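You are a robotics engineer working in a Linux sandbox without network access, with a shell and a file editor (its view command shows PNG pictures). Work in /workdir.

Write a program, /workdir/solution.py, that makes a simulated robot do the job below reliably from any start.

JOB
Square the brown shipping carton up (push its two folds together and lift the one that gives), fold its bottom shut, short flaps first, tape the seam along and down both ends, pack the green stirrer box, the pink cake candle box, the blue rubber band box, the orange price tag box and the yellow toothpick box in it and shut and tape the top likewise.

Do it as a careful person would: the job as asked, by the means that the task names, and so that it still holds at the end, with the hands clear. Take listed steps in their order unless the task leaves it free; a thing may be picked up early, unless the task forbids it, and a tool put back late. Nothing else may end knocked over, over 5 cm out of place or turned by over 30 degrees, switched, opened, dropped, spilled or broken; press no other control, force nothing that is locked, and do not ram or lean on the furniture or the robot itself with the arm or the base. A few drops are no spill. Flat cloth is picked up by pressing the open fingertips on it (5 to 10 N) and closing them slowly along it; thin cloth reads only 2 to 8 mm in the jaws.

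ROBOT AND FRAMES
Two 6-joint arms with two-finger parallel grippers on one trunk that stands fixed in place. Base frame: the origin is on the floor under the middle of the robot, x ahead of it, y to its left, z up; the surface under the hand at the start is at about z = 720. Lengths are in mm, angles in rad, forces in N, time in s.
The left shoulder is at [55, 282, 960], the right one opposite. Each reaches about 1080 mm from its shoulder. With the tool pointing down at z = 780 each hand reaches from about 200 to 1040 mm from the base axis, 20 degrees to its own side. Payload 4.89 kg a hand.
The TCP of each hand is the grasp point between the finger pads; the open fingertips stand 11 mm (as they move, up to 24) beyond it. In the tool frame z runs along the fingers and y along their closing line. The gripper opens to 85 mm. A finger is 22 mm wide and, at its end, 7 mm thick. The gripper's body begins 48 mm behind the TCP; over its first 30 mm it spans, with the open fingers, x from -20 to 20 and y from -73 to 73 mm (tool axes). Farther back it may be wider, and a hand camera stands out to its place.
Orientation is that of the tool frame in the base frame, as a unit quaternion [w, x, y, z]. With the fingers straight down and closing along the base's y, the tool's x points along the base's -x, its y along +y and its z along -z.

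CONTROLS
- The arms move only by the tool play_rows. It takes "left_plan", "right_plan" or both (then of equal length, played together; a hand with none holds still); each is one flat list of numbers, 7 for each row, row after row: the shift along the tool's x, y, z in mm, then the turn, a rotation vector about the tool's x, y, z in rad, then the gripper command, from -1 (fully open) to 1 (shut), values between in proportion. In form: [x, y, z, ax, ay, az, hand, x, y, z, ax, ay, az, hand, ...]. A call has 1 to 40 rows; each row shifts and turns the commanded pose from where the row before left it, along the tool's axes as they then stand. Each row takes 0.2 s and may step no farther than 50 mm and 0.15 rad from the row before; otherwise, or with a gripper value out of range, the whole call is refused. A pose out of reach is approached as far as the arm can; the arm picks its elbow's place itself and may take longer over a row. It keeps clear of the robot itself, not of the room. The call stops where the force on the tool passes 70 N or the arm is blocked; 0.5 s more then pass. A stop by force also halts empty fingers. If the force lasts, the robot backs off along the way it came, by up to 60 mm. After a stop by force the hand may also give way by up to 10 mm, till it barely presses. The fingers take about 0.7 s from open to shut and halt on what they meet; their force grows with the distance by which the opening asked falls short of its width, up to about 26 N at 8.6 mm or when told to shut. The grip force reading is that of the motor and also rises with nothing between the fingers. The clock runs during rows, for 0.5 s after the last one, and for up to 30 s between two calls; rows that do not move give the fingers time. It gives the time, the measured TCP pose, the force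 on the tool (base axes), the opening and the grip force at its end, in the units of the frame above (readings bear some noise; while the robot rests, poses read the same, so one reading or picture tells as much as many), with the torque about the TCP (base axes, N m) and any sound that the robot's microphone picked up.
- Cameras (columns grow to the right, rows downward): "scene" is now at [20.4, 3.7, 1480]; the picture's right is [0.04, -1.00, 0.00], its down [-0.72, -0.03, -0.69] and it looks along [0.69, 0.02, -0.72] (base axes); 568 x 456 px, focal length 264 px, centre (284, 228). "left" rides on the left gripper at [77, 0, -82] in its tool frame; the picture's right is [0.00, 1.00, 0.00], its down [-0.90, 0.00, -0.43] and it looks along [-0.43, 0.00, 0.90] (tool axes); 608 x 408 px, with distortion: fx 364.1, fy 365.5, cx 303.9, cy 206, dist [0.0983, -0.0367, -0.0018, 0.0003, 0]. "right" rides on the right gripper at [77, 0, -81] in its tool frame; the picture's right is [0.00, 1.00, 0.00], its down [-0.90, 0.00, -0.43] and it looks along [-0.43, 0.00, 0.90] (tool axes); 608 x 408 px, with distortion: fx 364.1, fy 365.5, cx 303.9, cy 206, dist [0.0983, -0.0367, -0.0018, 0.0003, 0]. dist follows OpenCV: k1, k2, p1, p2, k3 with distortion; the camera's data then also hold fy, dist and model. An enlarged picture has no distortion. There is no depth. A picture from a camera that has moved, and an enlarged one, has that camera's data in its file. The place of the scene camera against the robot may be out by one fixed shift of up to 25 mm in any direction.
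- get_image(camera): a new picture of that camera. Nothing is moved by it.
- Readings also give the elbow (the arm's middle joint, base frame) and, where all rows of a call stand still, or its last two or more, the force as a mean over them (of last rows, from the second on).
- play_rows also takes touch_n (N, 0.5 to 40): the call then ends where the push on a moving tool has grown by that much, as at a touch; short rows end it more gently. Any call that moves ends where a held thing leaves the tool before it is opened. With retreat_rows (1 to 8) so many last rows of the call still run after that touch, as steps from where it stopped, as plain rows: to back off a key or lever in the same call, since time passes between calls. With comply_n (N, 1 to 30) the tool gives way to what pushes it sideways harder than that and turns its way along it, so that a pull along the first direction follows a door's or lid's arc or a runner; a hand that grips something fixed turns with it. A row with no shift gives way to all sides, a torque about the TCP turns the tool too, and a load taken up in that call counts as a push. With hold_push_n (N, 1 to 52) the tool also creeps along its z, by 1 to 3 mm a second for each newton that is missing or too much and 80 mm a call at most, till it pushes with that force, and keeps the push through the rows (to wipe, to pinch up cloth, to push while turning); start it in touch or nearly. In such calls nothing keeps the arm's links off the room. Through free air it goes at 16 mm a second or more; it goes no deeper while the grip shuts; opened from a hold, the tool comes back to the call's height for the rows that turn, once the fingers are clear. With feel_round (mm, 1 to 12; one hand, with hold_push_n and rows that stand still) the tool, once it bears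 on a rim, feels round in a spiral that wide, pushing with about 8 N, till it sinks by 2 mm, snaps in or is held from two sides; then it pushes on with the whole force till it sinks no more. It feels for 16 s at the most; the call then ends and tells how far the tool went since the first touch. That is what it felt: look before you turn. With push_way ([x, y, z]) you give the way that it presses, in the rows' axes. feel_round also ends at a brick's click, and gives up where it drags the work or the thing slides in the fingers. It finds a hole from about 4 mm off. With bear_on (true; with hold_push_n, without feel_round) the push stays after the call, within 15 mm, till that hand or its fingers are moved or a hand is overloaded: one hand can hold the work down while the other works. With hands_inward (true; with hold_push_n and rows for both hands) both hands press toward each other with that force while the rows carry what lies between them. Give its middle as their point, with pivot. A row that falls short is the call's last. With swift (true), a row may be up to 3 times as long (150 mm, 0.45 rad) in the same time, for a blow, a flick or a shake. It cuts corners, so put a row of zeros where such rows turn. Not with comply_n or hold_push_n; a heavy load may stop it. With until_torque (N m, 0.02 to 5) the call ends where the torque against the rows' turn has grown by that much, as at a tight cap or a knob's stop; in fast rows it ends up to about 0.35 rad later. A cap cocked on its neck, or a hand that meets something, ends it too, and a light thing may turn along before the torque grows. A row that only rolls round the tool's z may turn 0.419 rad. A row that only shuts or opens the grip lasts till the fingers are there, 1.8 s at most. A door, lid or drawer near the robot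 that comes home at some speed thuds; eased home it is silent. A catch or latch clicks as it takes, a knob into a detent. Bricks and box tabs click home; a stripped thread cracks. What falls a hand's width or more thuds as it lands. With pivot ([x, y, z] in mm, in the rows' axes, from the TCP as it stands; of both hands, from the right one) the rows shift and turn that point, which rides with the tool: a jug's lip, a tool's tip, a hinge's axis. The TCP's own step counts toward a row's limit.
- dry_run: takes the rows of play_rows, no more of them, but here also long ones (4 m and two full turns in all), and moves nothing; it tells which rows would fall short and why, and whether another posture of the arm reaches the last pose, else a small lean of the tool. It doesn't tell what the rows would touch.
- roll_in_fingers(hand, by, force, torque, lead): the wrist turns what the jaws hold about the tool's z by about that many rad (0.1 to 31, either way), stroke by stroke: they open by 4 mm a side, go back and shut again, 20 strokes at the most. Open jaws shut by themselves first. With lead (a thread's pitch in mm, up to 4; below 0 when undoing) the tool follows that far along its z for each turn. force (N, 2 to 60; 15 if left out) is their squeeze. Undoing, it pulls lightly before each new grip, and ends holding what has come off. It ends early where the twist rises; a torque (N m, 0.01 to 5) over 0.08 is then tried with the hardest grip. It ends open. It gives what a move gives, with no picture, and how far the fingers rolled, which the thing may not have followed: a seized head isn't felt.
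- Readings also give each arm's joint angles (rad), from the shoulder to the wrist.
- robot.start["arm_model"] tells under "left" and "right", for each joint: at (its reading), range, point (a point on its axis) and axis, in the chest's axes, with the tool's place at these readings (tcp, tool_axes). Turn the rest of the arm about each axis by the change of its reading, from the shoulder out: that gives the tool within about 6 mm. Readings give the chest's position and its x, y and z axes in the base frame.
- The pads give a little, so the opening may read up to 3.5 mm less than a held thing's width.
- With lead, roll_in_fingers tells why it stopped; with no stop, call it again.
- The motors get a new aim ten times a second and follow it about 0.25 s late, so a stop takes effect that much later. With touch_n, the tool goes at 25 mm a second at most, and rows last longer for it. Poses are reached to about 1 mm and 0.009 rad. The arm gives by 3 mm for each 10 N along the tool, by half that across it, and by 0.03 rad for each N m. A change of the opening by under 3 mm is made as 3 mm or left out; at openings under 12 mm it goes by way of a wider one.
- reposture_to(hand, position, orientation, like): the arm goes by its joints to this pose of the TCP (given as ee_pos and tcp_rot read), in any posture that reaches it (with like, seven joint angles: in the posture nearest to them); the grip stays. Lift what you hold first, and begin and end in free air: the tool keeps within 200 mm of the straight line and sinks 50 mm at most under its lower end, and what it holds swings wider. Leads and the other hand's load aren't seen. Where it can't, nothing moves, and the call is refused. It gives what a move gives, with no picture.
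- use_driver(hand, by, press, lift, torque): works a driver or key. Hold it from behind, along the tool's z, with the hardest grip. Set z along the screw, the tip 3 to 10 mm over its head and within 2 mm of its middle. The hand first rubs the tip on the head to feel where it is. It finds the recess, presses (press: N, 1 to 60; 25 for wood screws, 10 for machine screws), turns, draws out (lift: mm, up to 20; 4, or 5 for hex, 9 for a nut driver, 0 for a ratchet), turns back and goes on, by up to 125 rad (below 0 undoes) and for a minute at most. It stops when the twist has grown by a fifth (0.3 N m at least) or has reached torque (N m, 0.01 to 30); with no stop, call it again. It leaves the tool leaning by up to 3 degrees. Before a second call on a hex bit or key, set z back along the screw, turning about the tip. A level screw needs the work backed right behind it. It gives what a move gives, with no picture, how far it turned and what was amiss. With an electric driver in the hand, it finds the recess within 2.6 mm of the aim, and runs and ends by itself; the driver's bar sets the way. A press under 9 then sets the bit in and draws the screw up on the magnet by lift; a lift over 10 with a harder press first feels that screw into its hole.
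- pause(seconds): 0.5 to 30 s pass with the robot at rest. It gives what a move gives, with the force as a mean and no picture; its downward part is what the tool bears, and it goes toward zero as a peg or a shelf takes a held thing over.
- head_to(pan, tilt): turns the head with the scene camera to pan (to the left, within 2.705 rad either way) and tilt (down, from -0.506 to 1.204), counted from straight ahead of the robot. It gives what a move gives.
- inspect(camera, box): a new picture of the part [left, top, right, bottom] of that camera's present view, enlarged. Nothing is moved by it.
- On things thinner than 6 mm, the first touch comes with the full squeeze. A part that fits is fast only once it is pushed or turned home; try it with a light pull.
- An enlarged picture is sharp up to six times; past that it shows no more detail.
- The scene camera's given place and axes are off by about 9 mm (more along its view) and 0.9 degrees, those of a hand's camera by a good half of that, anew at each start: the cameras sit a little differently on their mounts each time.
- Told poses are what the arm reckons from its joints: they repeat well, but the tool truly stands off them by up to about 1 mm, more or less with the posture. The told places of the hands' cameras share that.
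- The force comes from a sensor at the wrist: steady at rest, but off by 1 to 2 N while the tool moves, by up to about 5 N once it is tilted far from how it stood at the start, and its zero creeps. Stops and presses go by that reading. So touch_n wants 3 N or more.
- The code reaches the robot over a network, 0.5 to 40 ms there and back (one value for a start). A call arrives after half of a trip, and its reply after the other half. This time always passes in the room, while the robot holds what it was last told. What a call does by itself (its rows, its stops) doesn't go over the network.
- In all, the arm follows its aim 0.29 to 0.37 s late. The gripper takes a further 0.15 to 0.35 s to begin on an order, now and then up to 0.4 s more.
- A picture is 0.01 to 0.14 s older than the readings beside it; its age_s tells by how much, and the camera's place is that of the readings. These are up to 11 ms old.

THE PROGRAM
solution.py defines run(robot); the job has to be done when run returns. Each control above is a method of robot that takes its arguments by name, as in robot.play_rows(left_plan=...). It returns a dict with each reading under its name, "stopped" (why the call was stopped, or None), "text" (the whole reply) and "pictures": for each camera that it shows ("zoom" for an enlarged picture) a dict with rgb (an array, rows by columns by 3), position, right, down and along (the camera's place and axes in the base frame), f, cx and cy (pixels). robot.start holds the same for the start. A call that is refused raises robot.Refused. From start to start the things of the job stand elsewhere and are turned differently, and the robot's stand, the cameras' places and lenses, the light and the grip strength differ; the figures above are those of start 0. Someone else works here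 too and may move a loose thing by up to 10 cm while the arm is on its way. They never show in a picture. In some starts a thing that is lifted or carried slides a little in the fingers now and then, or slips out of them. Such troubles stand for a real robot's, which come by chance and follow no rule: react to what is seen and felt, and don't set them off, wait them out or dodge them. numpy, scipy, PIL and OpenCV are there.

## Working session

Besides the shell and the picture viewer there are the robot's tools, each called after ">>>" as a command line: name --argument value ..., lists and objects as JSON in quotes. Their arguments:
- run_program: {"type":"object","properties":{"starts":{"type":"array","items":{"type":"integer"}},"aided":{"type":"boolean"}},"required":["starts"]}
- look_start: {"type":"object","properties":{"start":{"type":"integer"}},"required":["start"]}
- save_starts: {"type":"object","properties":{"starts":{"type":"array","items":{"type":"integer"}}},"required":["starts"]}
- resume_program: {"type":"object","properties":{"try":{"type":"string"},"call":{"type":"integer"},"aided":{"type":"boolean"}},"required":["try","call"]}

Start 0 reads:
t: 0.0
left_ee_pos: [671.7, 264.7, 1021.8]
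left_tcp_rot: [0.0, 0.0, 1.0, 0.0]
left_contact_force: [0.0, 0.0, 0.0]
left_moment: [0.0, 0.0, 0.0]
left_finger_gap: 85.2
left_finger_force: 0.0
left_joint angles: [0.035, 0.328, 0.0, 1.496, 1.826, 1.571, 0.033]
left_elbow: [196.9, 408.1, 1362.0]
right_ee_pos: [678.2, -234.0, 1047.5]
right_tcp_rot: [0.0, 0.0, 1.0, 0.0]
right_contact_force: [0.0, 0.0, 0.0]
right_moment: [0.0, 0.0, 0.0]
right_finger_gap: 85.2
right_finger_force: 0.1
right_joint angles: [0.084, 0.349, 0.0, 1.4, 1.751, 1.573, 0.084]
right_elbow: [205.0, -401.2, 1359.0]
chest position: [0.0, 0.0, 960.1]
chest axes: [[1.0, 0.0, 0.0], [0.0, 1.0, 0.0], [0.0, 0.0, 1.0]]
head pan, tilt: [0.035, 0.806]
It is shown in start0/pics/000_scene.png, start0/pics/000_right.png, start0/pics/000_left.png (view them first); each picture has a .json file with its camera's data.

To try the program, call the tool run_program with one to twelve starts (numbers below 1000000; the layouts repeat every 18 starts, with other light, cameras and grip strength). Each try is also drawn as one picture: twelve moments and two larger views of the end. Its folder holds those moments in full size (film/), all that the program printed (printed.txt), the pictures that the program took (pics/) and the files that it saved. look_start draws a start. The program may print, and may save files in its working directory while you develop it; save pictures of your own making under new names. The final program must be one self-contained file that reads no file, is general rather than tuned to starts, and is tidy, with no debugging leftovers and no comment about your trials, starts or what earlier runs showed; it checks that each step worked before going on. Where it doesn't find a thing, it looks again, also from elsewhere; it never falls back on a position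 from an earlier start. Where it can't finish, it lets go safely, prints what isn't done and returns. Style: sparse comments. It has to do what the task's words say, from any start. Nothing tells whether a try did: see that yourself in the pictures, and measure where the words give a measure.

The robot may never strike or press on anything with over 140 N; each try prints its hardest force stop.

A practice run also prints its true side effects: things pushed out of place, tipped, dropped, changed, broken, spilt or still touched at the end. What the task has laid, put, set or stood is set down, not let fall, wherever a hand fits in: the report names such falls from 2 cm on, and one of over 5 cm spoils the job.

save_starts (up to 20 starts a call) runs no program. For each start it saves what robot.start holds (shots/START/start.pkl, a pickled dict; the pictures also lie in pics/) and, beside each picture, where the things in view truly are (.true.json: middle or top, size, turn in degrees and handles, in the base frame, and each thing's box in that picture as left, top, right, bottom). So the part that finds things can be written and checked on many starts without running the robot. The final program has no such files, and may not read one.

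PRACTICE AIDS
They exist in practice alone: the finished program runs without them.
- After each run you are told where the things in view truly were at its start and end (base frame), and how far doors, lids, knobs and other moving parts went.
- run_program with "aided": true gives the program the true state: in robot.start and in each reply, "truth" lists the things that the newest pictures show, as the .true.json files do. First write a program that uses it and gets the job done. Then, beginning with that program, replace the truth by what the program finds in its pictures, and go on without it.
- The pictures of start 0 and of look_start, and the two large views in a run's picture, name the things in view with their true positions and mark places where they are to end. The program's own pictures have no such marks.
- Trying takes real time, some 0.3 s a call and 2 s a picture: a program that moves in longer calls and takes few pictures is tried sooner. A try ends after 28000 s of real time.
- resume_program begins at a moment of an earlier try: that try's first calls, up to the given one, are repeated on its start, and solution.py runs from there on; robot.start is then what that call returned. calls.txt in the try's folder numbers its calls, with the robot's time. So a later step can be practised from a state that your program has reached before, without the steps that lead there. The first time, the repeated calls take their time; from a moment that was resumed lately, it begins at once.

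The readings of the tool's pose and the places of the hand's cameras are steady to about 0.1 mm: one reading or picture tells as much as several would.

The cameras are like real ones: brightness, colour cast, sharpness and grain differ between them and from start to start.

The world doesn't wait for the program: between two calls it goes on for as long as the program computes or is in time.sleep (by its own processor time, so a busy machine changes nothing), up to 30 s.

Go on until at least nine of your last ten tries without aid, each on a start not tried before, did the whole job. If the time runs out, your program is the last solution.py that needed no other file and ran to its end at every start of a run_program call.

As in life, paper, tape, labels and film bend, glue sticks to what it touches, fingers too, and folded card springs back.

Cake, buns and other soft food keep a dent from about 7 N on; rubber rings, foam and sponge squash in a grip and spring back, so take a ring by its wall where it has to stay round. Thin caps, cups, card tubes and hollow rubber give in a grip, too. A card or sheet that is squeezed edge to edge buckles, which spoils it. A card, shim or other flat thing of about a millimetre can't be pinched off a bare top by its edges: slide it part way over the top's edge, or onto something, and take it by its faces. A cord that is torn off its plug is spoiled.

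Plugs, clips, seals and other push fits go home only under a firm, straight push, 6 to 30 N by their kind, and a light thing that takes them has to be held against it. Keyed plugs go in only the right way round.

```bash
cd /workdir; ls -laR . | head -50; cat start0/pics/*.json; nproc; free -g; python3 -c "import cv2, scipy, numpy; print(cv2.__version__, scipy.__version__, numpy.__version__)"
```

```text
.:
total 16
drwxr-xr-x  4 agent agent 4096 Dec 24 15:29 .
drwxr-xr-x 22 root  root  4096 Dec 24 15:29 ..
drwxr-xr-x  2 agent agent 4096 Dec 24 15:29 pics
drwxr-xr-x  3 agent agent 4096 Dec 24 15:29 start0

./pics:
total 8
drwxr-xr-x 2 agent agent 4096 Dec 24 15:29 .
drwxr-xr-x 4 agent agent 4096 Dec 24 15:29 ..

./start0:
total 12
drwxr-xr-x 3 agent agent 4096 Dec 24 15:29 .
drwxr-xr-x 4 agent agent 4096 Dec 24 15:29 ..
drwxr-xr-x 2 agent agent 4096 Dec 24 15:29 pics

./start0/pics:
total 1084
drwxr-xr-x 2 agent agent   4096 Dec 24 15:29 .
drwxr-xr-x 3 agent agent   4096 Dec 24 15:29 ..
-rw-r--r-- 1 agent agent    272 Jan  1  1970 000_left.json
-rw-r--r-- 1 agent agent 364178 Jan  1  1970 000_left.png
-rw-r--r-- 1 agent agent    274 Jan  1  1970 000_right.json
-rw-r--r-- 1 agent agent 338643 Jan  1  1970 000_right.png
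-rw-r--r-- 1 agent agent    193 Jan  1  1970 000_scene.json
-rw-r--r-- 1 agent agent 384528 Jan  1  1970 000_scene.png
{"position": [594.5, 265.2, 1103.7], "right": [-0.0006, 1.0, 0.0003], "down": [0.9026, 0.0004, 0.4304], "along": [0.4304, 0.0005, -0.9026], "f": 364.1, "cx": 303.9, "cy": 206.0, "fy": 365.5, "dist": [0.0983, -0.0367, -0.0018, 0.0003, 0], "model": "radial", "age_s": 0.035}{"position": [600.9, -232.8, 1128.7], "right": [-0.0015, 1.0, -0.0006], "down": [0.9025, 0.0016, 0.4306], "along": [0.4306, 0.0001, -0.9025], "f": 364.1, "cx": 303.9, "cy": 206.0, "fy": 365.5, "dist": [0.0983, -0.0367, -0.0018, 0.0003, 0], "model": "radial", "age_s": 0.039}{"position": [20.4, 3.7, 1480.0], "right": [0.0352, -0.9994, 0.0], "down": [-0.7219, -0.0254, -0.6916], "along": [0.6911, 0.0243, -0.7223], "f": 264.3, "cx": 284.0, "cy": 228.0, "age_s": 0.017}2
               total        used        free      shared  buff/cache   available
Mem:               3           0           3           0           0           3
Swap:              0           0           0
4.12.0 1.16.1 2.3.5
```

View /workdir/start0/pics/000_scene.png

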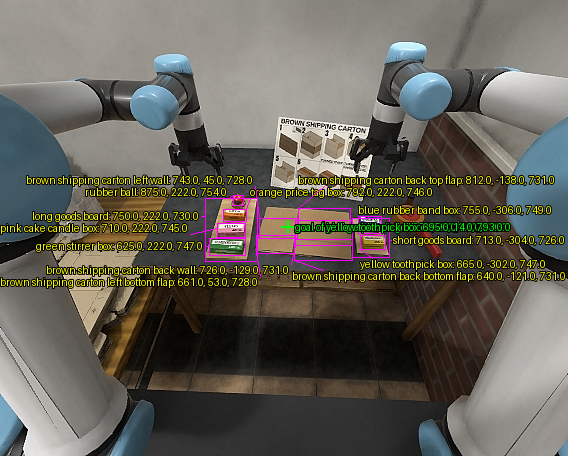

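View /workdir/start0/pics/000_right.png

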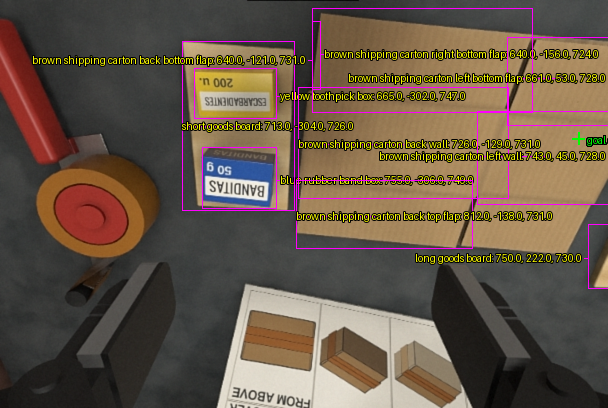

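View /workdir/start0/pics/000_left.png

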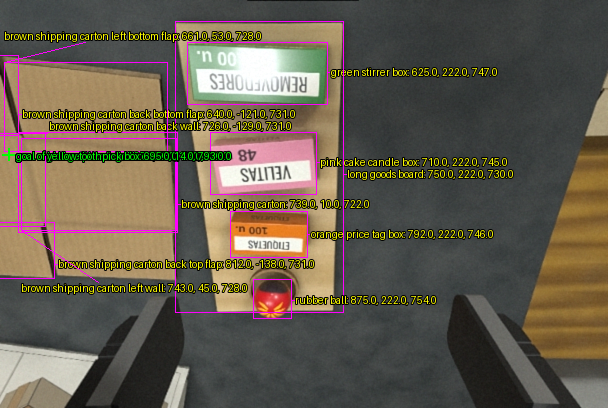

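>>> save_starts --starts '[0,1,2,3,4,5,6,7,8,9,10,11,12,13,14,15,16,17]'

```text
shots/0: start.pkl, pics/000_scene.true.json, pics/000_right.true.json, pics/000_left.true.json
shots/1: start.pkl, pics/000_scene.true.json, pics/000_right.true.json, pics/000_left.true.json
shots/2: start.pkl, pics/000_scene.true.json, pics/000_right.true.json, pics/000_left.true.json
shots/3: start.pkl, pics/000_scene.true.json, pics/000_right.true.json, pics/000_left.true.json
shots/4: start.pkl, pics/000_scene.true.json, pics/000_right.true.json, pics/000_left.true.json
shots/5: start.pkl, pics/000_scene.true.json, pics/000_right.true.json, pics/000_left.true.json
shots/6: start.pkl, pics/000_scene.true.json, pics/000_right.true.json, pics/000_left.true.json
shots/7: start.pkl, pics/000_scene.true.json, pics/000_right.true.json, pics/000_left.true.json
shots/8: start.pkl, pics/000_scene.true.json, pics/000_right.true.json, pics/000_left.true.json
shots/9: start.pkl, pics/000_scene.true.json, pics/000_right.true.json, pics/000_left.true.json
shots/10: start.pkl, pics/000_scene.true.json, pics/000_right.true.json, pics/000_left.true.json
shots/11: start.pkl, pics/000_scene.true.json, pics/000_right.true.json, pics/000_left.true.json
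shots/12: start.pkl, pics/000_scene.true.json, pics/000_right.true.json, pics/000_left.true.json
shots/13: start.pkl, pics/000_scene.true.json, pics/000_right.true.json, pics/000_left.true.json
shots/14: start.pkl, pics/000_scene.true.json, pics/000_right.true.json, pics/000_left.true.json
shots/15: start.pkl, pics/000_scene.true.json, pics/000_right.true.json, pics/000_left.true.json
shots/16: start.pkl, pics/000_scene.true.json, pics/000_right.true.json, pics/000_left.true.json
shots/17: start.pkl, pics/000_scene.true.json, pics/000_right.true.json, pics/000_left.true.json
```

```bash
cd /workdir; ls -R shots/0; python3 -c "
import pickle,json
d=pickle.load(open('shots/0/start.pkl','rb'))
for k,v in d.items():
    if k!='pictures': print(k, v)
print({k:{a:(b if a!='rgb' else b.shape) for a,b in v.items()} for k,v in d['pictures'].items()})
"; for c in scene left right; do echo $c; cat shots/0/pics/000_$c.true.json; echo; done
```

```text
shots/0:
pics
start.pkl

shots/0/pics:
000_left.json
000_left.png
000_left.true.json
000_right.json
000_right.png
000_right.true.json
000_scene.json
000_scene.png
000_scene.true.json
stopped None
text t: 0.0
left_ee_pos: [671.7, 264.7, 1021.8]
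left_tcp_rot: [0.0, 0.0, 1.0, 0.0]
left_contact_force: [0.0, 0.0, 0.0]
left_moment: [0.0, 0.0, 0.0]
left_finger_gap: 85.2
left_finger_force: 0.0
left_joint angles: [0.035, 0.328, 0.0, 1.496, 1.826, 1.571, 0.033]
left_elbow: [196.9, 408.1, 1362.0]
right_ee_pos: [678.2, -234.0, 1047.5]
right_tcp_rot: [0.0, 0.0, 1.0, 0.0]
right_contact_force: [0.0, 0.0, 0.0]
right_moment: [0.0, 0.0, 0.0]
right_finger_gap: 85.2
right_finger_force: 0.1
right_joint angles: [0.084, 0.349, 0.0, 1.4, 1.751, 1.573, 0.084]
right_elbow: [205.0, -401.2, 1359.0]
chest position: [0.0, 0.0, 960.1]
chest axes: [[1.0, 0.0, 0.0], [0.0, 1.0, 0.0], [0.0, 0.0, 1.0]]
head pan, tilt: [0.035, 0.806]
t 0.0
left_ee_pos [671.7, 264.7, 1021.8]
left_tcp_rot [0.0, 0.0, 1.0, 0.0]
left_contact_force [0.0, 0.0, 0.0]
left_moment [0.0, 0.0, 0.0]
left_finger_gap 85.2
left_finger_force 0.0
left_joint angles [0.035, 0.328, 0.0, 1.496, 1.826, 1.571, 0.033]
left_elbow [196.9, 408.1, 1362.0]
right_ee_pos [678.2, -234.0, 1047.5]
right_tcp_rot [0.0, 0.0, 1.0, 0.0]
right_contact_force [0.0, 0.0, 0.0]
right_moment [0.0, 0.0, 0.0]
right_finger_gap 85.2
right_finger_force 0.1
right_joint angles [0.084, 0.349, 0.0, 1.4, 1.751, 1.573, 0.084]
right_elbow [205.0, -401.2, 1359.0]
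chest position [0.0, 0.0, 960.1]
chest axes [[1.0, 0.0, 0.0], [0.0, 1.0, 0.0], [0.0, 0.0, 1.0]]
head pan, tilt [0.035, 0.806]
arm_model {'left': {'at': [0.03456, 0.32847, 0.0, 1.49627, 1.82509, 1.5708, 0.03403], 'range': [[-2.96706, 2.96706], [-1.65806, 1.95477], [0.0, 0.0], [0.03491, 2.86234], [-1.15192, 4.76475], [-2.96706, 2.96706], [-3.05433, 3.05433]], 'point': [[60.0, 420.0, 0.0], [55.2, 282.1, 0.0], [55.2, 282.1, 0.0], [196.8, 408.3, 402.3], [576.0, 395.2, 303.8], [571.6, 268.3, 303.8], [671.6, 264.8, 203.8]], 'axis': [[0.0, 0.0, -1.0], [0.0345, 0.9994, 0.0], [0.0, 0.0, 0.0], [0.0345, 0.9994, 0.0], [-0.0345, -0.9994, 0.0], [0.9994, -0.0345, 0.0004], [-0.0004, 0.0, 1.0]], 'slides': [False, False, False, False, False, False, False], 'tcp': [671.6, 264.8, 61.8], 'tool_axes': [[-1.0, 0.0005, -0.0004], [0.0005, 1.0, 0.0], [0.0004, 0.0, -1.0]]}, 'right': {'at': [0.08343, 0.34976, 0.0, 1.39975, 1.75039, 1.57167, 0.08308], 'range': [[-2.96706, 2.96706], [-1.65806, 1.95477], [0.0, 0.0], [0.03491, 2.86234], [-1.15192, 4.76475], [-2.96706, 2.96706], [-3.05433, 3.05433]], 'point': [[60.0, -420.0, 0.0], [48.5, -282.5, 0.0], [48.5, -282.5, 0.0], [204.5, -400.9, 399.3], [588.9, -368.7, 329.6], [578.4, -242.2, 329.6], [678.1, -233.9, 229.6]], 'axis': [[0.0, 0.0, 1.0], [-0.0834, 0.9965, 0.0], [0.0, 0.0, 0.0], [-0.0834, 0.9965, 0.0], [0.0834, -0.9965, 0.0], [-0.9965, -0.0834, -0.0007], [0.0008, -0.0008, -1.0]], 'slides': [False, False, False, False, False, False, False], 'tcp': [678.2, -234.0, 87.6], 'tool_axes': [[-1.0, -0.0005, -0.0008], [-0.0005, 1.0, -0.0008], [0.0008, -0.0008, -1.0]]}}
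{'scene': {'position': array([  20.4,    3.7, 1480. ]), 'right': array([ 0.0352, -0.9994,  0.    ]), 'down': array([-0.7219, -0.0254, -0.6916]), 'along': array([ 0.6911,  0.0243, -0.7223]), 'f': 264.3, 'cx': 284.0, 'cy': 228.0, 'age_s': 0.017, 'rgb': (456, 568, 3)}, 'right': {'position': array([ 600.9, -232.8, 1128.7]), 'right': array([-1.5e-03,  1.0e+00, -6.0e-04]), 'down': array([0.9025, 0.0016, 0.4306]), 'along': array([ 4.306e-01,  1.000e-04, -9.025e-01]), 'f': 364.1, 'cx': 303.9, 'cy': 206.0, 'fy': 365.5, 'dist': array([ 0.0983, -0.0367, -0.0018,  0.0003,  0.    ]), 'model': 'radial', 'age_s': 0.039, 'rgb': (408, 608, 3)}, 'left': {'position': array([ 594.5,  265.2, 1103.7]), 'right': array([-6.e-04,  1.e+00,  3.e-04]), 'down': array([9.026e-01, 4.000e-04, 4.304e-01]), 'along': array([ 4.304e-01,  5.000e-04, -9.026e-01]), 'f': 364.1, 'cx': 303.9, 'cy': 206.0, 'fy': 365.5, 'dist': array([ 0.0983, -0.0367, -0.0018,  0.0003,  0.    ]), 'model': 'radial', 'age_s': 0.035, 'rgb': (408, 608, 3)}}
scene
{"time_s": 0.0, "things": [{"name": "brown shipping carton", "centre": [739.0, 10.0, 722.0], "size": [210.0, 101.0, 4.0], "yaw": -96.0, "tilt": 0, "foot_top_z": [720.0, 723.0]}, {"name": "green stirrer box", "centre": [625.0, 222.0, 747.0], "size": [118.0, 45.0, 30.0], "yaw": -92.0, "tilt": 0, "foot_top_z": [732.0, 762.0], "box": [209, 238, 245, 255]}, {"name": "brown shipping carton inside", "top": [695.0, 14.0, 793.0], "size": [198.0, 128.0], "yaw": -96.0}, {"name": "pink cake candle box", "centre": [710.0, 222.0, 745.0], "size": [100.0, 50.0, 26.0], "yaw": -86.0, "tilt": 0, "foot_top_z": [732.0, 758.0], "box": [217, 223, 245, 237]}, {"name": "blue rubber band box", "centre": [755.0, -306.0, 749.0], "size": [75.0, 52.0, 34.0], "yaw": -96.0, "tilt": 0, "foot_top_z": [732.0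, 766.0], "box": [358, 216, 381, 233]}, {"name": "orange price tag box", "centre": [792.0, 222.0, 746.0], "size": [82.0, 40.0, 28.0], "yaw": -93.0, "tilt": 0, "foot_top_z": [732.0, 760.0], "box": [223, 209, 246, 221]}, {"name": "yellow toothpick box", "centre": [665.0, -302.0, 747.0], "size": [75.0, 42.0, 30.0], "yaw": -90.0, "tilt": 0, "foot_top_z": [732.0, 762.0], "box": [360, 235, 385, 249]}, {"name": "long goods board", "centre": [750.0, 222.0, 730.0], "size": [150.0, 330.0, 20.0], "yaw": -90.0, "tilt": 0, "foot_top_z": [720.0, 740.0], "box": [205, 198, 257, 261]}, {"name": "short goods board", "centre": [713.0, -304.0, 726.0], "size": [110.0, 180.0, 12.0], "yaw": -93.0, "tilt": 0, "foot_top_z": [720.0, 732.0], "box": [352, 218, 389, 257]}, {"name": "brown shipping carton right bottom flap", "centre": [640.0, -156.0, 724.0], "handles": [[615.0, -131.0, 723.0]], "moves": "turns", "axis": [0.1, 0.99, -0.03], "pivot": [676.0, -160.0, 724.0], "now": -0.0, "shut_open": [90.0, 0.0]}, {"name": "brown shipping carton back wall", "centre": [726.0, -129.0, 731.0], "moves": "turns", "axis": [-1.0, 0.1, 0.0], "pivot": [716.0, -234.0, 729.0], "now": 178.0, "shut_open": [90.0, 0.0], "box": [295, 220, 352, 245]}, {"name": "brown shipping carton back bottom flap", "centre": [640.0, -121.0, 731.0], "handles": [[609.0, -152.0, 731.0]], "moves": "turns", "axis": [-0.1, -1.0, 0.0], "pivot": [675.0, -124.0, 731.0], "now": 0.0, "shut_open": [90.0, 0.0], "box": [294, 239, 352, 260]}, {"name": "rubber ball", "centre": [875.0, 222.0, 754.0], "size": [45.0, 45.0, 45.0], "yaw": -90.0, "tilt": 0, "foot_top_z": [732.0, 777.0], "box": [233, 195, 243, 205]}, {"name": "brown shipping carton back top flap", "centre": [812.0, -138.0, 731.0], "handles": [[839.0, -140.0, 731.0]], "moves": "turns", "axis":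 [0.1, 1.0, 0.0], "pivot": [776.0, -134.0, 731.0], "now": 0.0, "shut_open": [90.0, 0.0], "box": [298, 208, 350, 225]}, {"name": "brown shipping carton left bottom flap", "centre": [661.0, 53.0, 728.0], "handles": [[631.0, 33.0, 729.0]], "moves": "turns", "axis": [-0.1, -0.99, 0.03], "pivot": [696.0, 49.0, 728.0], "now": 0.0, "shut_open": [90.0, 0.0], "box": [256, 235, 294, 253]}, {"name": "brown shipping carton left wall", "centre": [743.0, 45.0, 728.0], "moves": "turns", "axis": [-1.0, 0.1, 0.0], "pivot": [736.0, -25.0, 729.0], "now": 2.0, "shut_open": [90.0, 0.0], "box": [259, 218, 297, 238]}]}
left
{"time_s": 0.0, "things": [{"name": "brown shipping carton", "centre": [739.0, 10.0, 722.0], "size": [210.0, 101.0, 4.0], "yaw": -96.0, "tilt": 0, "foot_top_z": [720.0, 723.0], "box": [18, 132, 177, 232]}, {"name": "green stirrer box", "centre": [625.0, 222.0, 747.0], "size": [118.0, 45.0, 30.0], "yaw": -92.0, "tilt": 0, "foot_top_z": [732.0, 762.0], "box": [187, 42, 327, 104]}, {"name": "brown shipping carton inside", "top": [695.0, 14.0, 793.0], "size": [198.0, 128.0], "yaw": -96.0}, {"name": "pink cake candle box", "centre": [710.0, 222.0, 745.0], "size": [100.0, 50.0, 26.0], "yaw": -86.0, "tilt": 0, "foot_top_z": [732.0, 758.0], "box": [210, 132, 316, 194]}, {"name": "blue rubber band box", "centre": [755.0, -306.0, 749.0], "size": [75.0, 52.0, 34.0], "yaw": -96.0, "tilt": 0, "foot_top_z": [732.0, 766.0]}, {"name": "orange price tag box", "centre": [792.0, 222.0, 746.0], "size": [82.0, 40.0, 28.0], "yaw": -93.0, "tilt": 0, "foot_top_z": [732.0, 760.0], "box": [230, 211, 307, 257]}, {"name": "yellow toothpick box", "centre": [665.0, -302.0, 747.0], "size": [75.0, 42.0, 30.0], "yaw": -90.0, "tilt": 0, "foot_top_z": [732.0, 762.0]}, {"name": "long goods board", "centre": [750.0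, 222.0, 730.0], "size": [150.0, 330.0, 20.0], "yaw": -90.0, "tilt": 0, "foot_top_z": [720.0, 740.0], "box": [175, 21, 343, 312]}, {"name": "short goods board", "centre": [713.0, -304.0, 726.0], "size": [110.0, 180.0, 12.0], "yaw": -93.0, "tilt": 0, "foot_top_z": [720.0, 732.0]}, {"name": "brown shipping carton right bottom flap", "centre": [640.0, -156.0, 724.0], "handles": [[615.0, -131.0, 723.0]], "moves": "turns", "axis": [0.1, 0.99, -0.03], "pivot": [676.0, -160.0, 724.0], "now": -0.0, "shut_open": [90.0, 0.0]}, {"name": "brown shipping carton back wall", "centre": [726.0, -129.0, 731.0], "moves": "turns", "axis": [-1.0, 0.1, 0.0], "pivot": [716.0, -234.0, 729.0], "now": 178.0, "shut_open": [90.0, 0.0], "box": [-7, 133, 45, 226]}, {"name": "brown shipping carton back bottom flap", "centre": [640.0, -121.0, 731.0], "handles": [[609.0, -152.0, 731.0]], "moves": "turns", "axis": [-0.1, -1.0, 0.0], "pivot": [675.0, -124.0, 731.0], "now": 0.0, "shut_open": [90.0, 0.0], "box": [-8, 55, 18, 135]}, {"name": "rubber ball", "centre": [875.0, 222.0, 754.0], "size": [45.0, 45.0, 45.0], "yaw": -90.0, "tilt": 0, "foot_top_z": [732.0, 777.0], "box": [253, 279, 291, 318]}, {"name": "brown shipping carton back top flap", "centre": [812.0, -138.0, 731.0], "handles": [[839.0, -140.0, 731.0]], "moves": "turns", "axis": [0.1, 1.0, 0.0], "pivot": [776.0, -134.0, 731.0], "now": 0.0, "shut_open": [90.0, 0.0], "box": [-6, 222, 54, 278]}, {"name": "brown shipping carton left bottom flap", "centre": [661.0, 53.0, 728.0], "handles": [[631.0, 33.0, 729.0]], "moves": "turns", "axis": [-0.1, -0.99, 0.03], "pivot": [696.0, 49.0, 728.0], "now": 0.0, "shut_open": [90.0, 0.0], "box": [4, 62, 167, 151]}, {"name": "brown shipping carton left wall", "centre": [743.0, 45.0, 728.0], "moves": "turns", "axis":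 [-1.0, 0.1, 0.0], "pivot": [736.0, -25.0, 729.0], "now": 2.0, "shut_open": [90.0, 0.0], "box": [21, 138, 176, 230]}]}
right
{"time_s": 0.0, "things": [{"name": "brown shipping carton", "centre": [739.0, 10.0, 722.0], "size": [210.0, 101.0, 4.0], "yaw": -96.0, "tilt": 0, "foot_top_z": [720.0, 723.0]}, {"name": "green stirrer box", "centre": [625.0, 222.0, 747.0], "size": [118.0, 45.0, 30.0], "yaw": -92.0, "tilt": 0, "foot_top_z": [732.0, 762.0]}, {"name": "brown shipping carton inside", "top": [695.0, 14.0, 793.0], "size": [198.0, 128.0], "yaw": -96.0}, {"name": "pink cake candle box", "centre": [710.0, 222.0, 745.0], "size": [100.0, 50.0, 26.0], "yaw": -86.0, "tilt": 0, "foot_top_z": [732.0, 758.0]}, {"name": "blue rubber band box", "centre": [755.0, -306.0, 749.0], "size": [75.0, 52.0, 34.0], "yaw": -96.0, "tilt": 0, "foot_top_z": [732.0, 766.0], "box": [202, 147, 276, 208]}, {"name": "orange price tag box", "centre": [792.0, 222.0, 746.0], "size": [82.0, 40.0, 28.0], "yaw": -93.0, "tilt": 0, "foot_top_z": [732.0, 760.0]}, {"name": "yellow toothpick box", "centre": [665.0, -302.0, 747.0], "size": [75.0, 42.0, 30.0], "yaw": -90.0, "tilt": 0, "foot_top_z": [732.0, 762.0], "box": [194, 68, 276, 118]}, {"name": "long goods board", "centre": [750.0, 222.0, 730.0], "size": [150.0, 330.0, 20.0], "yaw": -90.0, "tilt": 0, "foot_top_z": [720.0, 740.0], "box": [588, 224, 614, 288]}, {"name": "short goods board", "centre": [713.0, -304.0, 726.0], "size": [110.0, 180.0, 12.0], "yaw": -93.0, "tilt": 0, "foot_top_z": [720.0, 732.0], "box": [182, 41, 294, 210]}, {"name": "brown shipping carton right bottom flap", "centre": [640.0, -156.0, 724.0], "handles": [[615.0, -131.0, 723.0]], "moves": "turns", "axis": [0.1, 0.99, -0.03], "pivot": [676.0, -160.0, 724.0], "now": -0.0, "shut_open":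 [90.0, 0.0], "box": [312, 21, 320, 89]}, {"name": "brown shipping carton back wall", "centre": [726.0, -129.0, 731.0], "moves": "turns", "axis": [-1.0, 0.1, 0.0], "pivot": [716.0, -234.0, 729.0], "now": 178.0, "shut_open": [90.0, 0.0], "box": [298, 87, 508, 198]}, {"name": "brown shipping carton back bottom flap", "centre": [640.0, -121.0, 731.0], "handles": [[609.0, -152.0, 731.0]], "moves": "turns", "axis": [-0.1, -1.0, 0.0], "pivot": [675.0, -124.0, 731.0], "now": 0.0, "shut_open": [90.0, 0.0], "box": [312, 8, 532, 112]}, {"name": "rubber ball", "centre": [875.0, 222.0, 754.0], "size": [45.0, 45.0, 45.0], "yaw": -90.0, "tilt": 0, "foot_top_z": [732.0, 777.0]}, {"name": "brown shipping carton back top flap", "centre": [812.0, -138.0, 731.0], "handles": [[839.0, -140.0, 731.0]], "moves": "turns", "axis": [0.1, 1.0, 0.0], "pivot": [776.0, -134.0, 731.0], "now": 0.0, "shut_open": [90.0, 0.0], "box": [296, 180, 472, 248]}, {"name": "brown shipping carton left bottom flap", "centre": [661.0, 53.0, 728.0], "handles": [[631.0, 33.0, 729.0]], "moves": "turns", "axis": [-0.1, -0.99, 0.03], "pivot": [696.0, 49.0, 728.0], "now": 0.0, "shut_open": [90.0, 0.0], "box": [507, 37, 617, 125]}, {"name": "brown shipping carton left wall", "centre": [743.0, 45.0, 728.0], "moves": "turns", "axis": [-1.0, 0.1, 0.0], "pivot": [736.0, -25.0, 729.0], "now": 2.0, "shut_open": [90.0, 0.0], "box": [477, 111, 615, 204]}]}
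```

```bash
cd /workdir; python3 -c "
import pickle,json,numpy as np
from PIL import Image
for s in range(18):
    d=pickle.load(open(f'shots/{s}/start.pkl','rb'))
    th={}
    for c in ['scene','left','right']:
        for t in json.load(open(f'shots/{s}/pics/000_{c}.true.json'))['things']:
            th[t['name']]=t
    print('== start',s, d['left_ee_pos'], d['right_ee_pos'], d['chest position'], d['head pan, tilt'])
    for n,t in th.items():
        if 'size' in t: print('  ',n,t.get('centre',t.get('top')),t['size'],t['yaw'])
        elif 'wall' in n: print('  ',n,t['centre'],t['pivot'],t['now'])
ims=[Image.open(f'shots/{s}/pics/000_scene.png').crop((130,90,470,300)).resize((680,420),Image.LANCZOS) for s in range(18)]
for k in range(3):
    W=Image.new('RGB',(680*2,420*3))
    for i in range(6): W.paste(ims[k*6+i],((i%2)*680,(i//2)*420))
    W.save(f'/tmp/m{k}.png')
" > /tmp/starts.txt; head -70 /tmp/starts.txt; grep -E "==|carton \[|inside" /tmp/starts.txt
```

```text
== start 0 [671.7, 264.7, 1021.8] [678.2, -234.0, 1047.5] [0.0, 0.0, 960.1] [0.035, 0.806]
   brown shipping carton [739.0, 10.0, 722.0] [210.0, 101.0, 4.0] -96.0
   green stirrer box [625.0, 222.0, 747.0] [118.0, 45.0, 30.0] -92.0
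   brown shipping carton inside [695.0, 14.0, 793.0] [198.0, 128.0] -96.0
   pink cake candle box [710.0, 222.0, 745.0] [100.0, 50.0, 26.0] -86.0
   blue rubber band box [755.0, -306.0, 749.0] [75.0, 52.0, 34.0] -96.0
   orange price tag box [792.0, 222.0, 746.0] [82.0, 40.0, 28.0] -93.0
   yellow toothpick box [665.0, -302.0, 747.0] [75.0, 42.0, 30.0] -90.0
   long goods board [750.0, 222.0, 730.0] [150.0, 330.0, 20.0] -90.0
   short goods board [713.0, -304.0, 726.0] [110.0, 180.0, 12.0] -93.0
   brown shipping carton back wall [726.0, -129.0, 731.0] [716.0, -234.0, 729.0] 178.0
   rubber ball [875.0, 222.0, 754.0] [45.0, 45.0, 45.0] -90.0
   brown shipping carton left wall [743.0, 45.0, 728.0] [736.0, -25.0, 729.0] 2.0
== start 1 [544.2, 135.2, 986.0] [681.4, -416.9, 971.9] [0.0, 0.1, 960.0] [-0.019, 0.75]
   brown shipping carton [808.0, -48.0, 722.0] [210.0, 101.0, 4.0] -91.0
   green stirrer box [722.0, 189.0, 747.0] [118.0, 45.0, 30.0] -95.0
   brown shipping carton inside [764.0, -47.0, 793.0] [198.0, 128.0] -91.0
   pink cake candle box [807.0, 184.0, 745.0] [100.0, 50.0, 26.0] -89.0
   blue rubber band box [836.0, -373.0, 749.0] [75.0, 52.0, 34.0] -100.0
   orange price tag box [950.0, 115.0, 746.0] [82.0, 40.0, 28.0] 2.0
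   yellow toothpick box [747.0, -362.0, 747.0] [75.0, 42.0, 30.0] -94.0
   short goods board [795.0, -368.0, 726.0] [110.0, 180.0, 12.0] -97.0
   red tape gun [843.0, -517.0, 749.0] [307.0, 125.0, 58.0] 3.0
   brown shipping carton right wall [805.0, -223.0, 724.0] [806.0, -153.0, 723.0] 2.0
   brown shipping carton back wall [806.0, -188.0, 731.0] [803.0, -293.0, 729.0] 178.0
== start 2 [596.6, 245.1, 977.2] [739.2, -325.6, 957.6] [-0.0, -0.2, 959.9] [-0.005, 0.808]
   brown shipping carton [763.0, 9.0, 722.0] [210.0, 101.0, 4.0] -90.0
   green stirrer box [623.0, 222.0, 747.0] [118.0, 45.0, 30.0] -94.0
   brown shipping carton inside [718.0, 9.0, 793.0] [198.0, 128.0] -90.0
   pink cake candle box [708.0, 219.0, 745.0] [100.0, 50.0, 26.0] -88.0
   blue rubber band box [718.0, -304.0, 749.0] [75.0, 52.0, 34.0] -91.0
   orange price tag box [862.0, 269.0, 746.0] [82.0, 40.0, 28.0] 177.0
   yellow toothpick box [628.0, -307.0, 747.0] [75.0, 42.0, 30.0] -85.0
   short goods board [676.0, -306.0, 726.0] [110.0, 180.0, 12.0] -88.0
   red tape gun [760.0, -473.0, 749.0] [307.0, 125.0, 58.0] 10.0
   brown shipping carton right wall [762.0, -166.0, 724.0] [762.0, -96.0, 723.0] 2.0
   long goods board [748.0, 217.0, 730.0] [150.0, 330.0, 20.0] -92.0
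   brown shipping carton back wall [762.0, -131.0, 731.0] [762.0, -236.0, 729.0] 178.0
== start 3 [693.2, 291.7, 1011.3] [595.1, -306.6, 999.0] [0.0, 0.1, 960.1] [-0.15, 0.719]
   brown shipping carton [736.0, 7.0, 722.0] [210.0, 101.0, 4.0] -92.0
   green stirrer box [618.0, 225.0, 747.0] [118.0, 45.0, 30.0] -96.0
   brown shipping carton inside [691.0, 8.0, 793.0] [198.0, 128.0] -92.0
   pink cake candle box [702.0, 219.0, 745.0] [100.0, 50.0, 26.0] -90.0
   blue rubber band box [711.0, -306.0, 749.0] [75.0, 52.0, 34.0] -87.0
   orange price tag box [809.0, 297.0, 744.0] [82.0, 40.0, 28.0] -56.0
   yellow toothpick box [622.0, -316.0, 747.0] [75.0, 42.0, 30.0] -81.0
   short goods board [670.0, -311.0, 726.0] [110.0, 180.0, 12.0] -84.0
   long goods board [742.0, 217.0, 730.0] [150.0, 330.0, 20.0] -94.0
   rubber ball [867.0, 208.0, 754.0] [45.0, 45.0, 45.0] -94.0
   brown shipping carton right wall [730.0, -169.0, 724.0] [732.0, -98.0, 723.0] 2.0
   brown shipping carton back wall [731.0, -133.0, 731.0] [728.0, -238.0, 729.0] 178.0
   red tape gun [753.0, -475.0, 749.0] [307.0, 125.0, 58.0] 10.0
== start 4 [548.9, 116.2, 1056.2] [629.6, -414.2, 1062.4] [-0.1, 0.1, 960.1] [0.03, 0.567]
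   brown shipping carton [849.0, -99.0, 722.0] [210.0, 101.0, 4.0] -93.0
   green stirrer box [709.0, 123.0, 747.0] [118.0, 45.0, 30.0] -94.0
   brown shipping carton inside [805.0, -96.0, 793.0] [198.0, 128.0] -93.0
   pink cake candle box [794.0, 120.0, 745.0] [100.0, 50.0, 26.0] -88.0
   blue rubber band box [828.0, -400.0, 749.0] [75.0, 52.0, 34.0] -95.0
   orange price tag box [875.0, 71.0, 746.0] [82.0, 40.0, 28.0] -115.0
   yellow toothpick box [739.0, -396.0, 747.0] [75.0, 42.0, 30.0] -89.0
   short goods board [787.0, -398.0, 726.0] [110.0, 180.0, 12.0] -92.0
   red tape gun [849.0, -576.0, 749.0] [307.0, 125.0, 58.0] 4.0
   brown shipping carton back wall [841.0, -239.0, 731.0] [834.0, -344.0, 729.0] 178.0
   long goods board [834.0, 118.0, 730.0] [150.0, 330.0, 20.0] -92.0
== start 5 [694.4, 235.0, 992.2] [595.1, -250.7, 995.2] [-0.0, -0.0, 960.1] [0.012, 0.784]
   brown shipping carton [754.0, 24.0, 722.0] [210.0, 101.0, 4.0] -88.0
   green stirrer box [675.0, 222.0, 747.0] [118.0, 45.0, 30.0] -92.0
   brown shipping carton inside [710.0, 22.0, 793.0] [198.0, 128.0] -88.0
   pink cake candle box [760.0, 222.0, 745.0] [100.0, 50.0, 26.0] -86.0
   blue rubber band box [753.0, -305.0, 749.0] [75.0, 52.0, 34.0] -96.0
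== start 0 [671.7, 264.7, 1021.8] [678.2, -234.0, 1047.5] [0.0, 0.0, 960.1] [0.035, 0.806]
   brown shipping carton [739.0, 10.0, 722.0] [210.0, 101.0, 4.0] -96.0
   brown shipping carton inside [695.0, 14.0, 793.0] [198.0, 128.0] -96.0
== start 1 [544.2, 135.2, 986.0] [681.4, -416.9, 971.9] [0.0, 0.1, 960.0] [-0.019, 0.75]
   brown shipping carton [808.0, -48.0, 722.0] [210.0, 101.0, 4.0] -91.0
   brown shipping carton inside [764.0, -47.0, 793.0] [198.0, 128.0] -91.0
== start 2 [596.6, 245.1, 977.2] [739.2, -325.6, 957.6] [-0.0, -0.2, 959.9] [-0.005, 0.808]
   brown shipping carton [763.0, 9.0, 722.0] [210.0, 101.0, 4.0] -90.0
   brown shipping carton inside [718.0, 9.0, 793.0] [198.0, 128.0] -90.0
== start 3 [693.2, 291.7, 1011.3] [595.1, -306.6, 999.0] [0.0, 0.1, 960.1] [-0.15, 0.719]
   brown shipping carton [736.0, 7.0, 722.0] [210.0, 101.0, 4.0] -92.0
   brown shipping carton inside [691.0, 8.0, 793.0] [198.0, 128.0] -92.0
== start 4 [548.9, 116.2, 1056.2] [629.6, -414.2, 1062.4] [-0.1, 0.1, 960.1] [0.03, 0.567]
   brown shipping carton [849.0, -99.0, 722.0] [210.0, 101.0, 4.0] -93.0
   brown shipping carton inside [805.0, -96.0, 793.0] [198.0, 128.0] -93.0
== start 5 [694.4, 235.0, 992.2] [595.1, -250.7, 995.2] [-0.0, -0.0, 960.1] [0.012, 0.784]
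   brown shipping carton [754.0, 24.0, 722.0] [210.0, 101.0, 4.0] -88.0
   brown shipping carton inside [710.0, 22.0, 793.0] [198.0, 128.0] -88.0
== start 6 [614.2, 292.2, 953.6] [579.5, -294.4, 1056.3] [-0.1, 0.0, 960.0] [0.051, 0.646]
   brown shipping carton [703.0, -7.0, 722.0] [210.0, 101.0, 4.0] -96.0
   brown shipping carton inside [659.0, -2.0, 793.0] [198.0, 128.0] -96.0
== start 7 [531.2, 262.1, 1041.1] [596.8, -203.4, 1026.7] [-0.2, 0.1, 960.0] [0.119, 0.7]
   brown shipping carton [780.0, 2.0, 722.0] [210.0, 101.0, 4.0] -90.0
   brown shipping carton inside [735.0, 2.0, 793.0] [198.0, 128.0] -90.0
== start 8 [401.5, 598.5, 964.1] [621.5, -360.5, 1018.0] [-0.0, -0.0, 960.1] [-0.192, 0.829]
   brown shipping carton inside [768.0, -40.0, 793.0] [198.0, 128.0] -99.0
== start 9 [571.5, 185.7, 967.0] [555.3, -237.6, 1025.8] [0.0, -0.1, 960.0] [-0.007, 0.763]
   brown shipping carton [774.0, 13.0, 722.0] [210.0, 101.0, 4.0] -83.0
   brown shipping carton inside [730.0, 7.0, 793.0] [198.0, 128.0] -83.0
== start 10 [656.2, 225.4, 986.4] [614.9, -308.8, 1023.4] [-0.2, 0.0, 959.9] [-0.066, 0.829]
   brown shipping carton [731.0, 14.0, 722.0] [210.0, 101.0, 4.0] -99.0
   brown shipping carton inside [687.0, 21.0, 793.0] [198.0, 128.0] -99.0
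== start 11 [716.9, 283.5, 980.3] [563.2, -251.4, 975.3] [-0.1, -0.1, 960.2] [-0.049, 0.777]
   brown shipping carton [780.0, 2.0, 722.0] [210.0, 101.0, 4.0] -90.0
   brown shipping carton inside [735.0, 2.0, 793.0] [198.0, 128.0] -90.0
== start 12 [510.9, 231.5, 1037.9] [634.9, -229.5, 1030.0] [0.0, -0.3, 959.8] [-0.068, 0.785]
   brown shipping carton [795.0, 8.0, 722.0] [210.0, 101.0, 4.0] -72.0
   brown shipping carton inside [752.0, -5.0, 793.0] [198.0, 128.0] -72.0
== start 13 [680.7, 354.5, 981.8] [660.9, -240.0, 1025.4] [-0.0, -0.1, 959.9] [-0.028, 0.75]
   brown shipping carton [792.0, 17.0, 722.0] [210.0, 101.0, 4.0] -99.0
   brown shipping carton inside [748.0, 24.0, 793.0] [198.0, 128.0] -99.0
== start 14 [569.5, 228.4, 1002.5] [585.5, -252.1, 990.3] [-0.1, 0.2, 960.0] [-0.019, 0.827]
   brown shipping carton [769.0, 6.0, 722.0] [210.0, 101.0, 4.0] -93.0
   brown shipping carton inside [725.0, 9.0, 793.0] [198.0, 128.0] -93.0
== start 15 [551.2, 100.0, 959.8] [638.1, -385.1, 1013.1] [0.0, -0.1, 960.0] [-0.155, 0.834]
   brown shipping carton [762.0, -97.0, 722.0] [210.0, 101.0, 4.0] -96.0
   brown shipping carton inside [718.0, -93.0, 793.0] [198.0, 128.0] -96.0
== start 16 [580.4, 148.6, 1001.6] [657.0, -258.7, 963.8] [0.0, -0.2, 960.1] [-0.038, 0.792]
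   brown shipping carton [793.0, -46.0, 722.0] [210.0, 101.0, 4.0] -89.0
   brown shipping carton inside [749.0, -47.0, 793.0] [198.0, 128.0] -89.0
== start 17 [585.5, 275.2, 969.6] [588.8, -239.8, 1049.2] [0.0, 0.1, 960.1] [-0.01, 0.784]
   brown shipping carton [769.0, -8.0, 722.0] [210.0, 101.0, 4.0] -84.0
   brown shipping carton inside [725.0, -12.0, 793.0] [198.0, 128.0] -84.0
```

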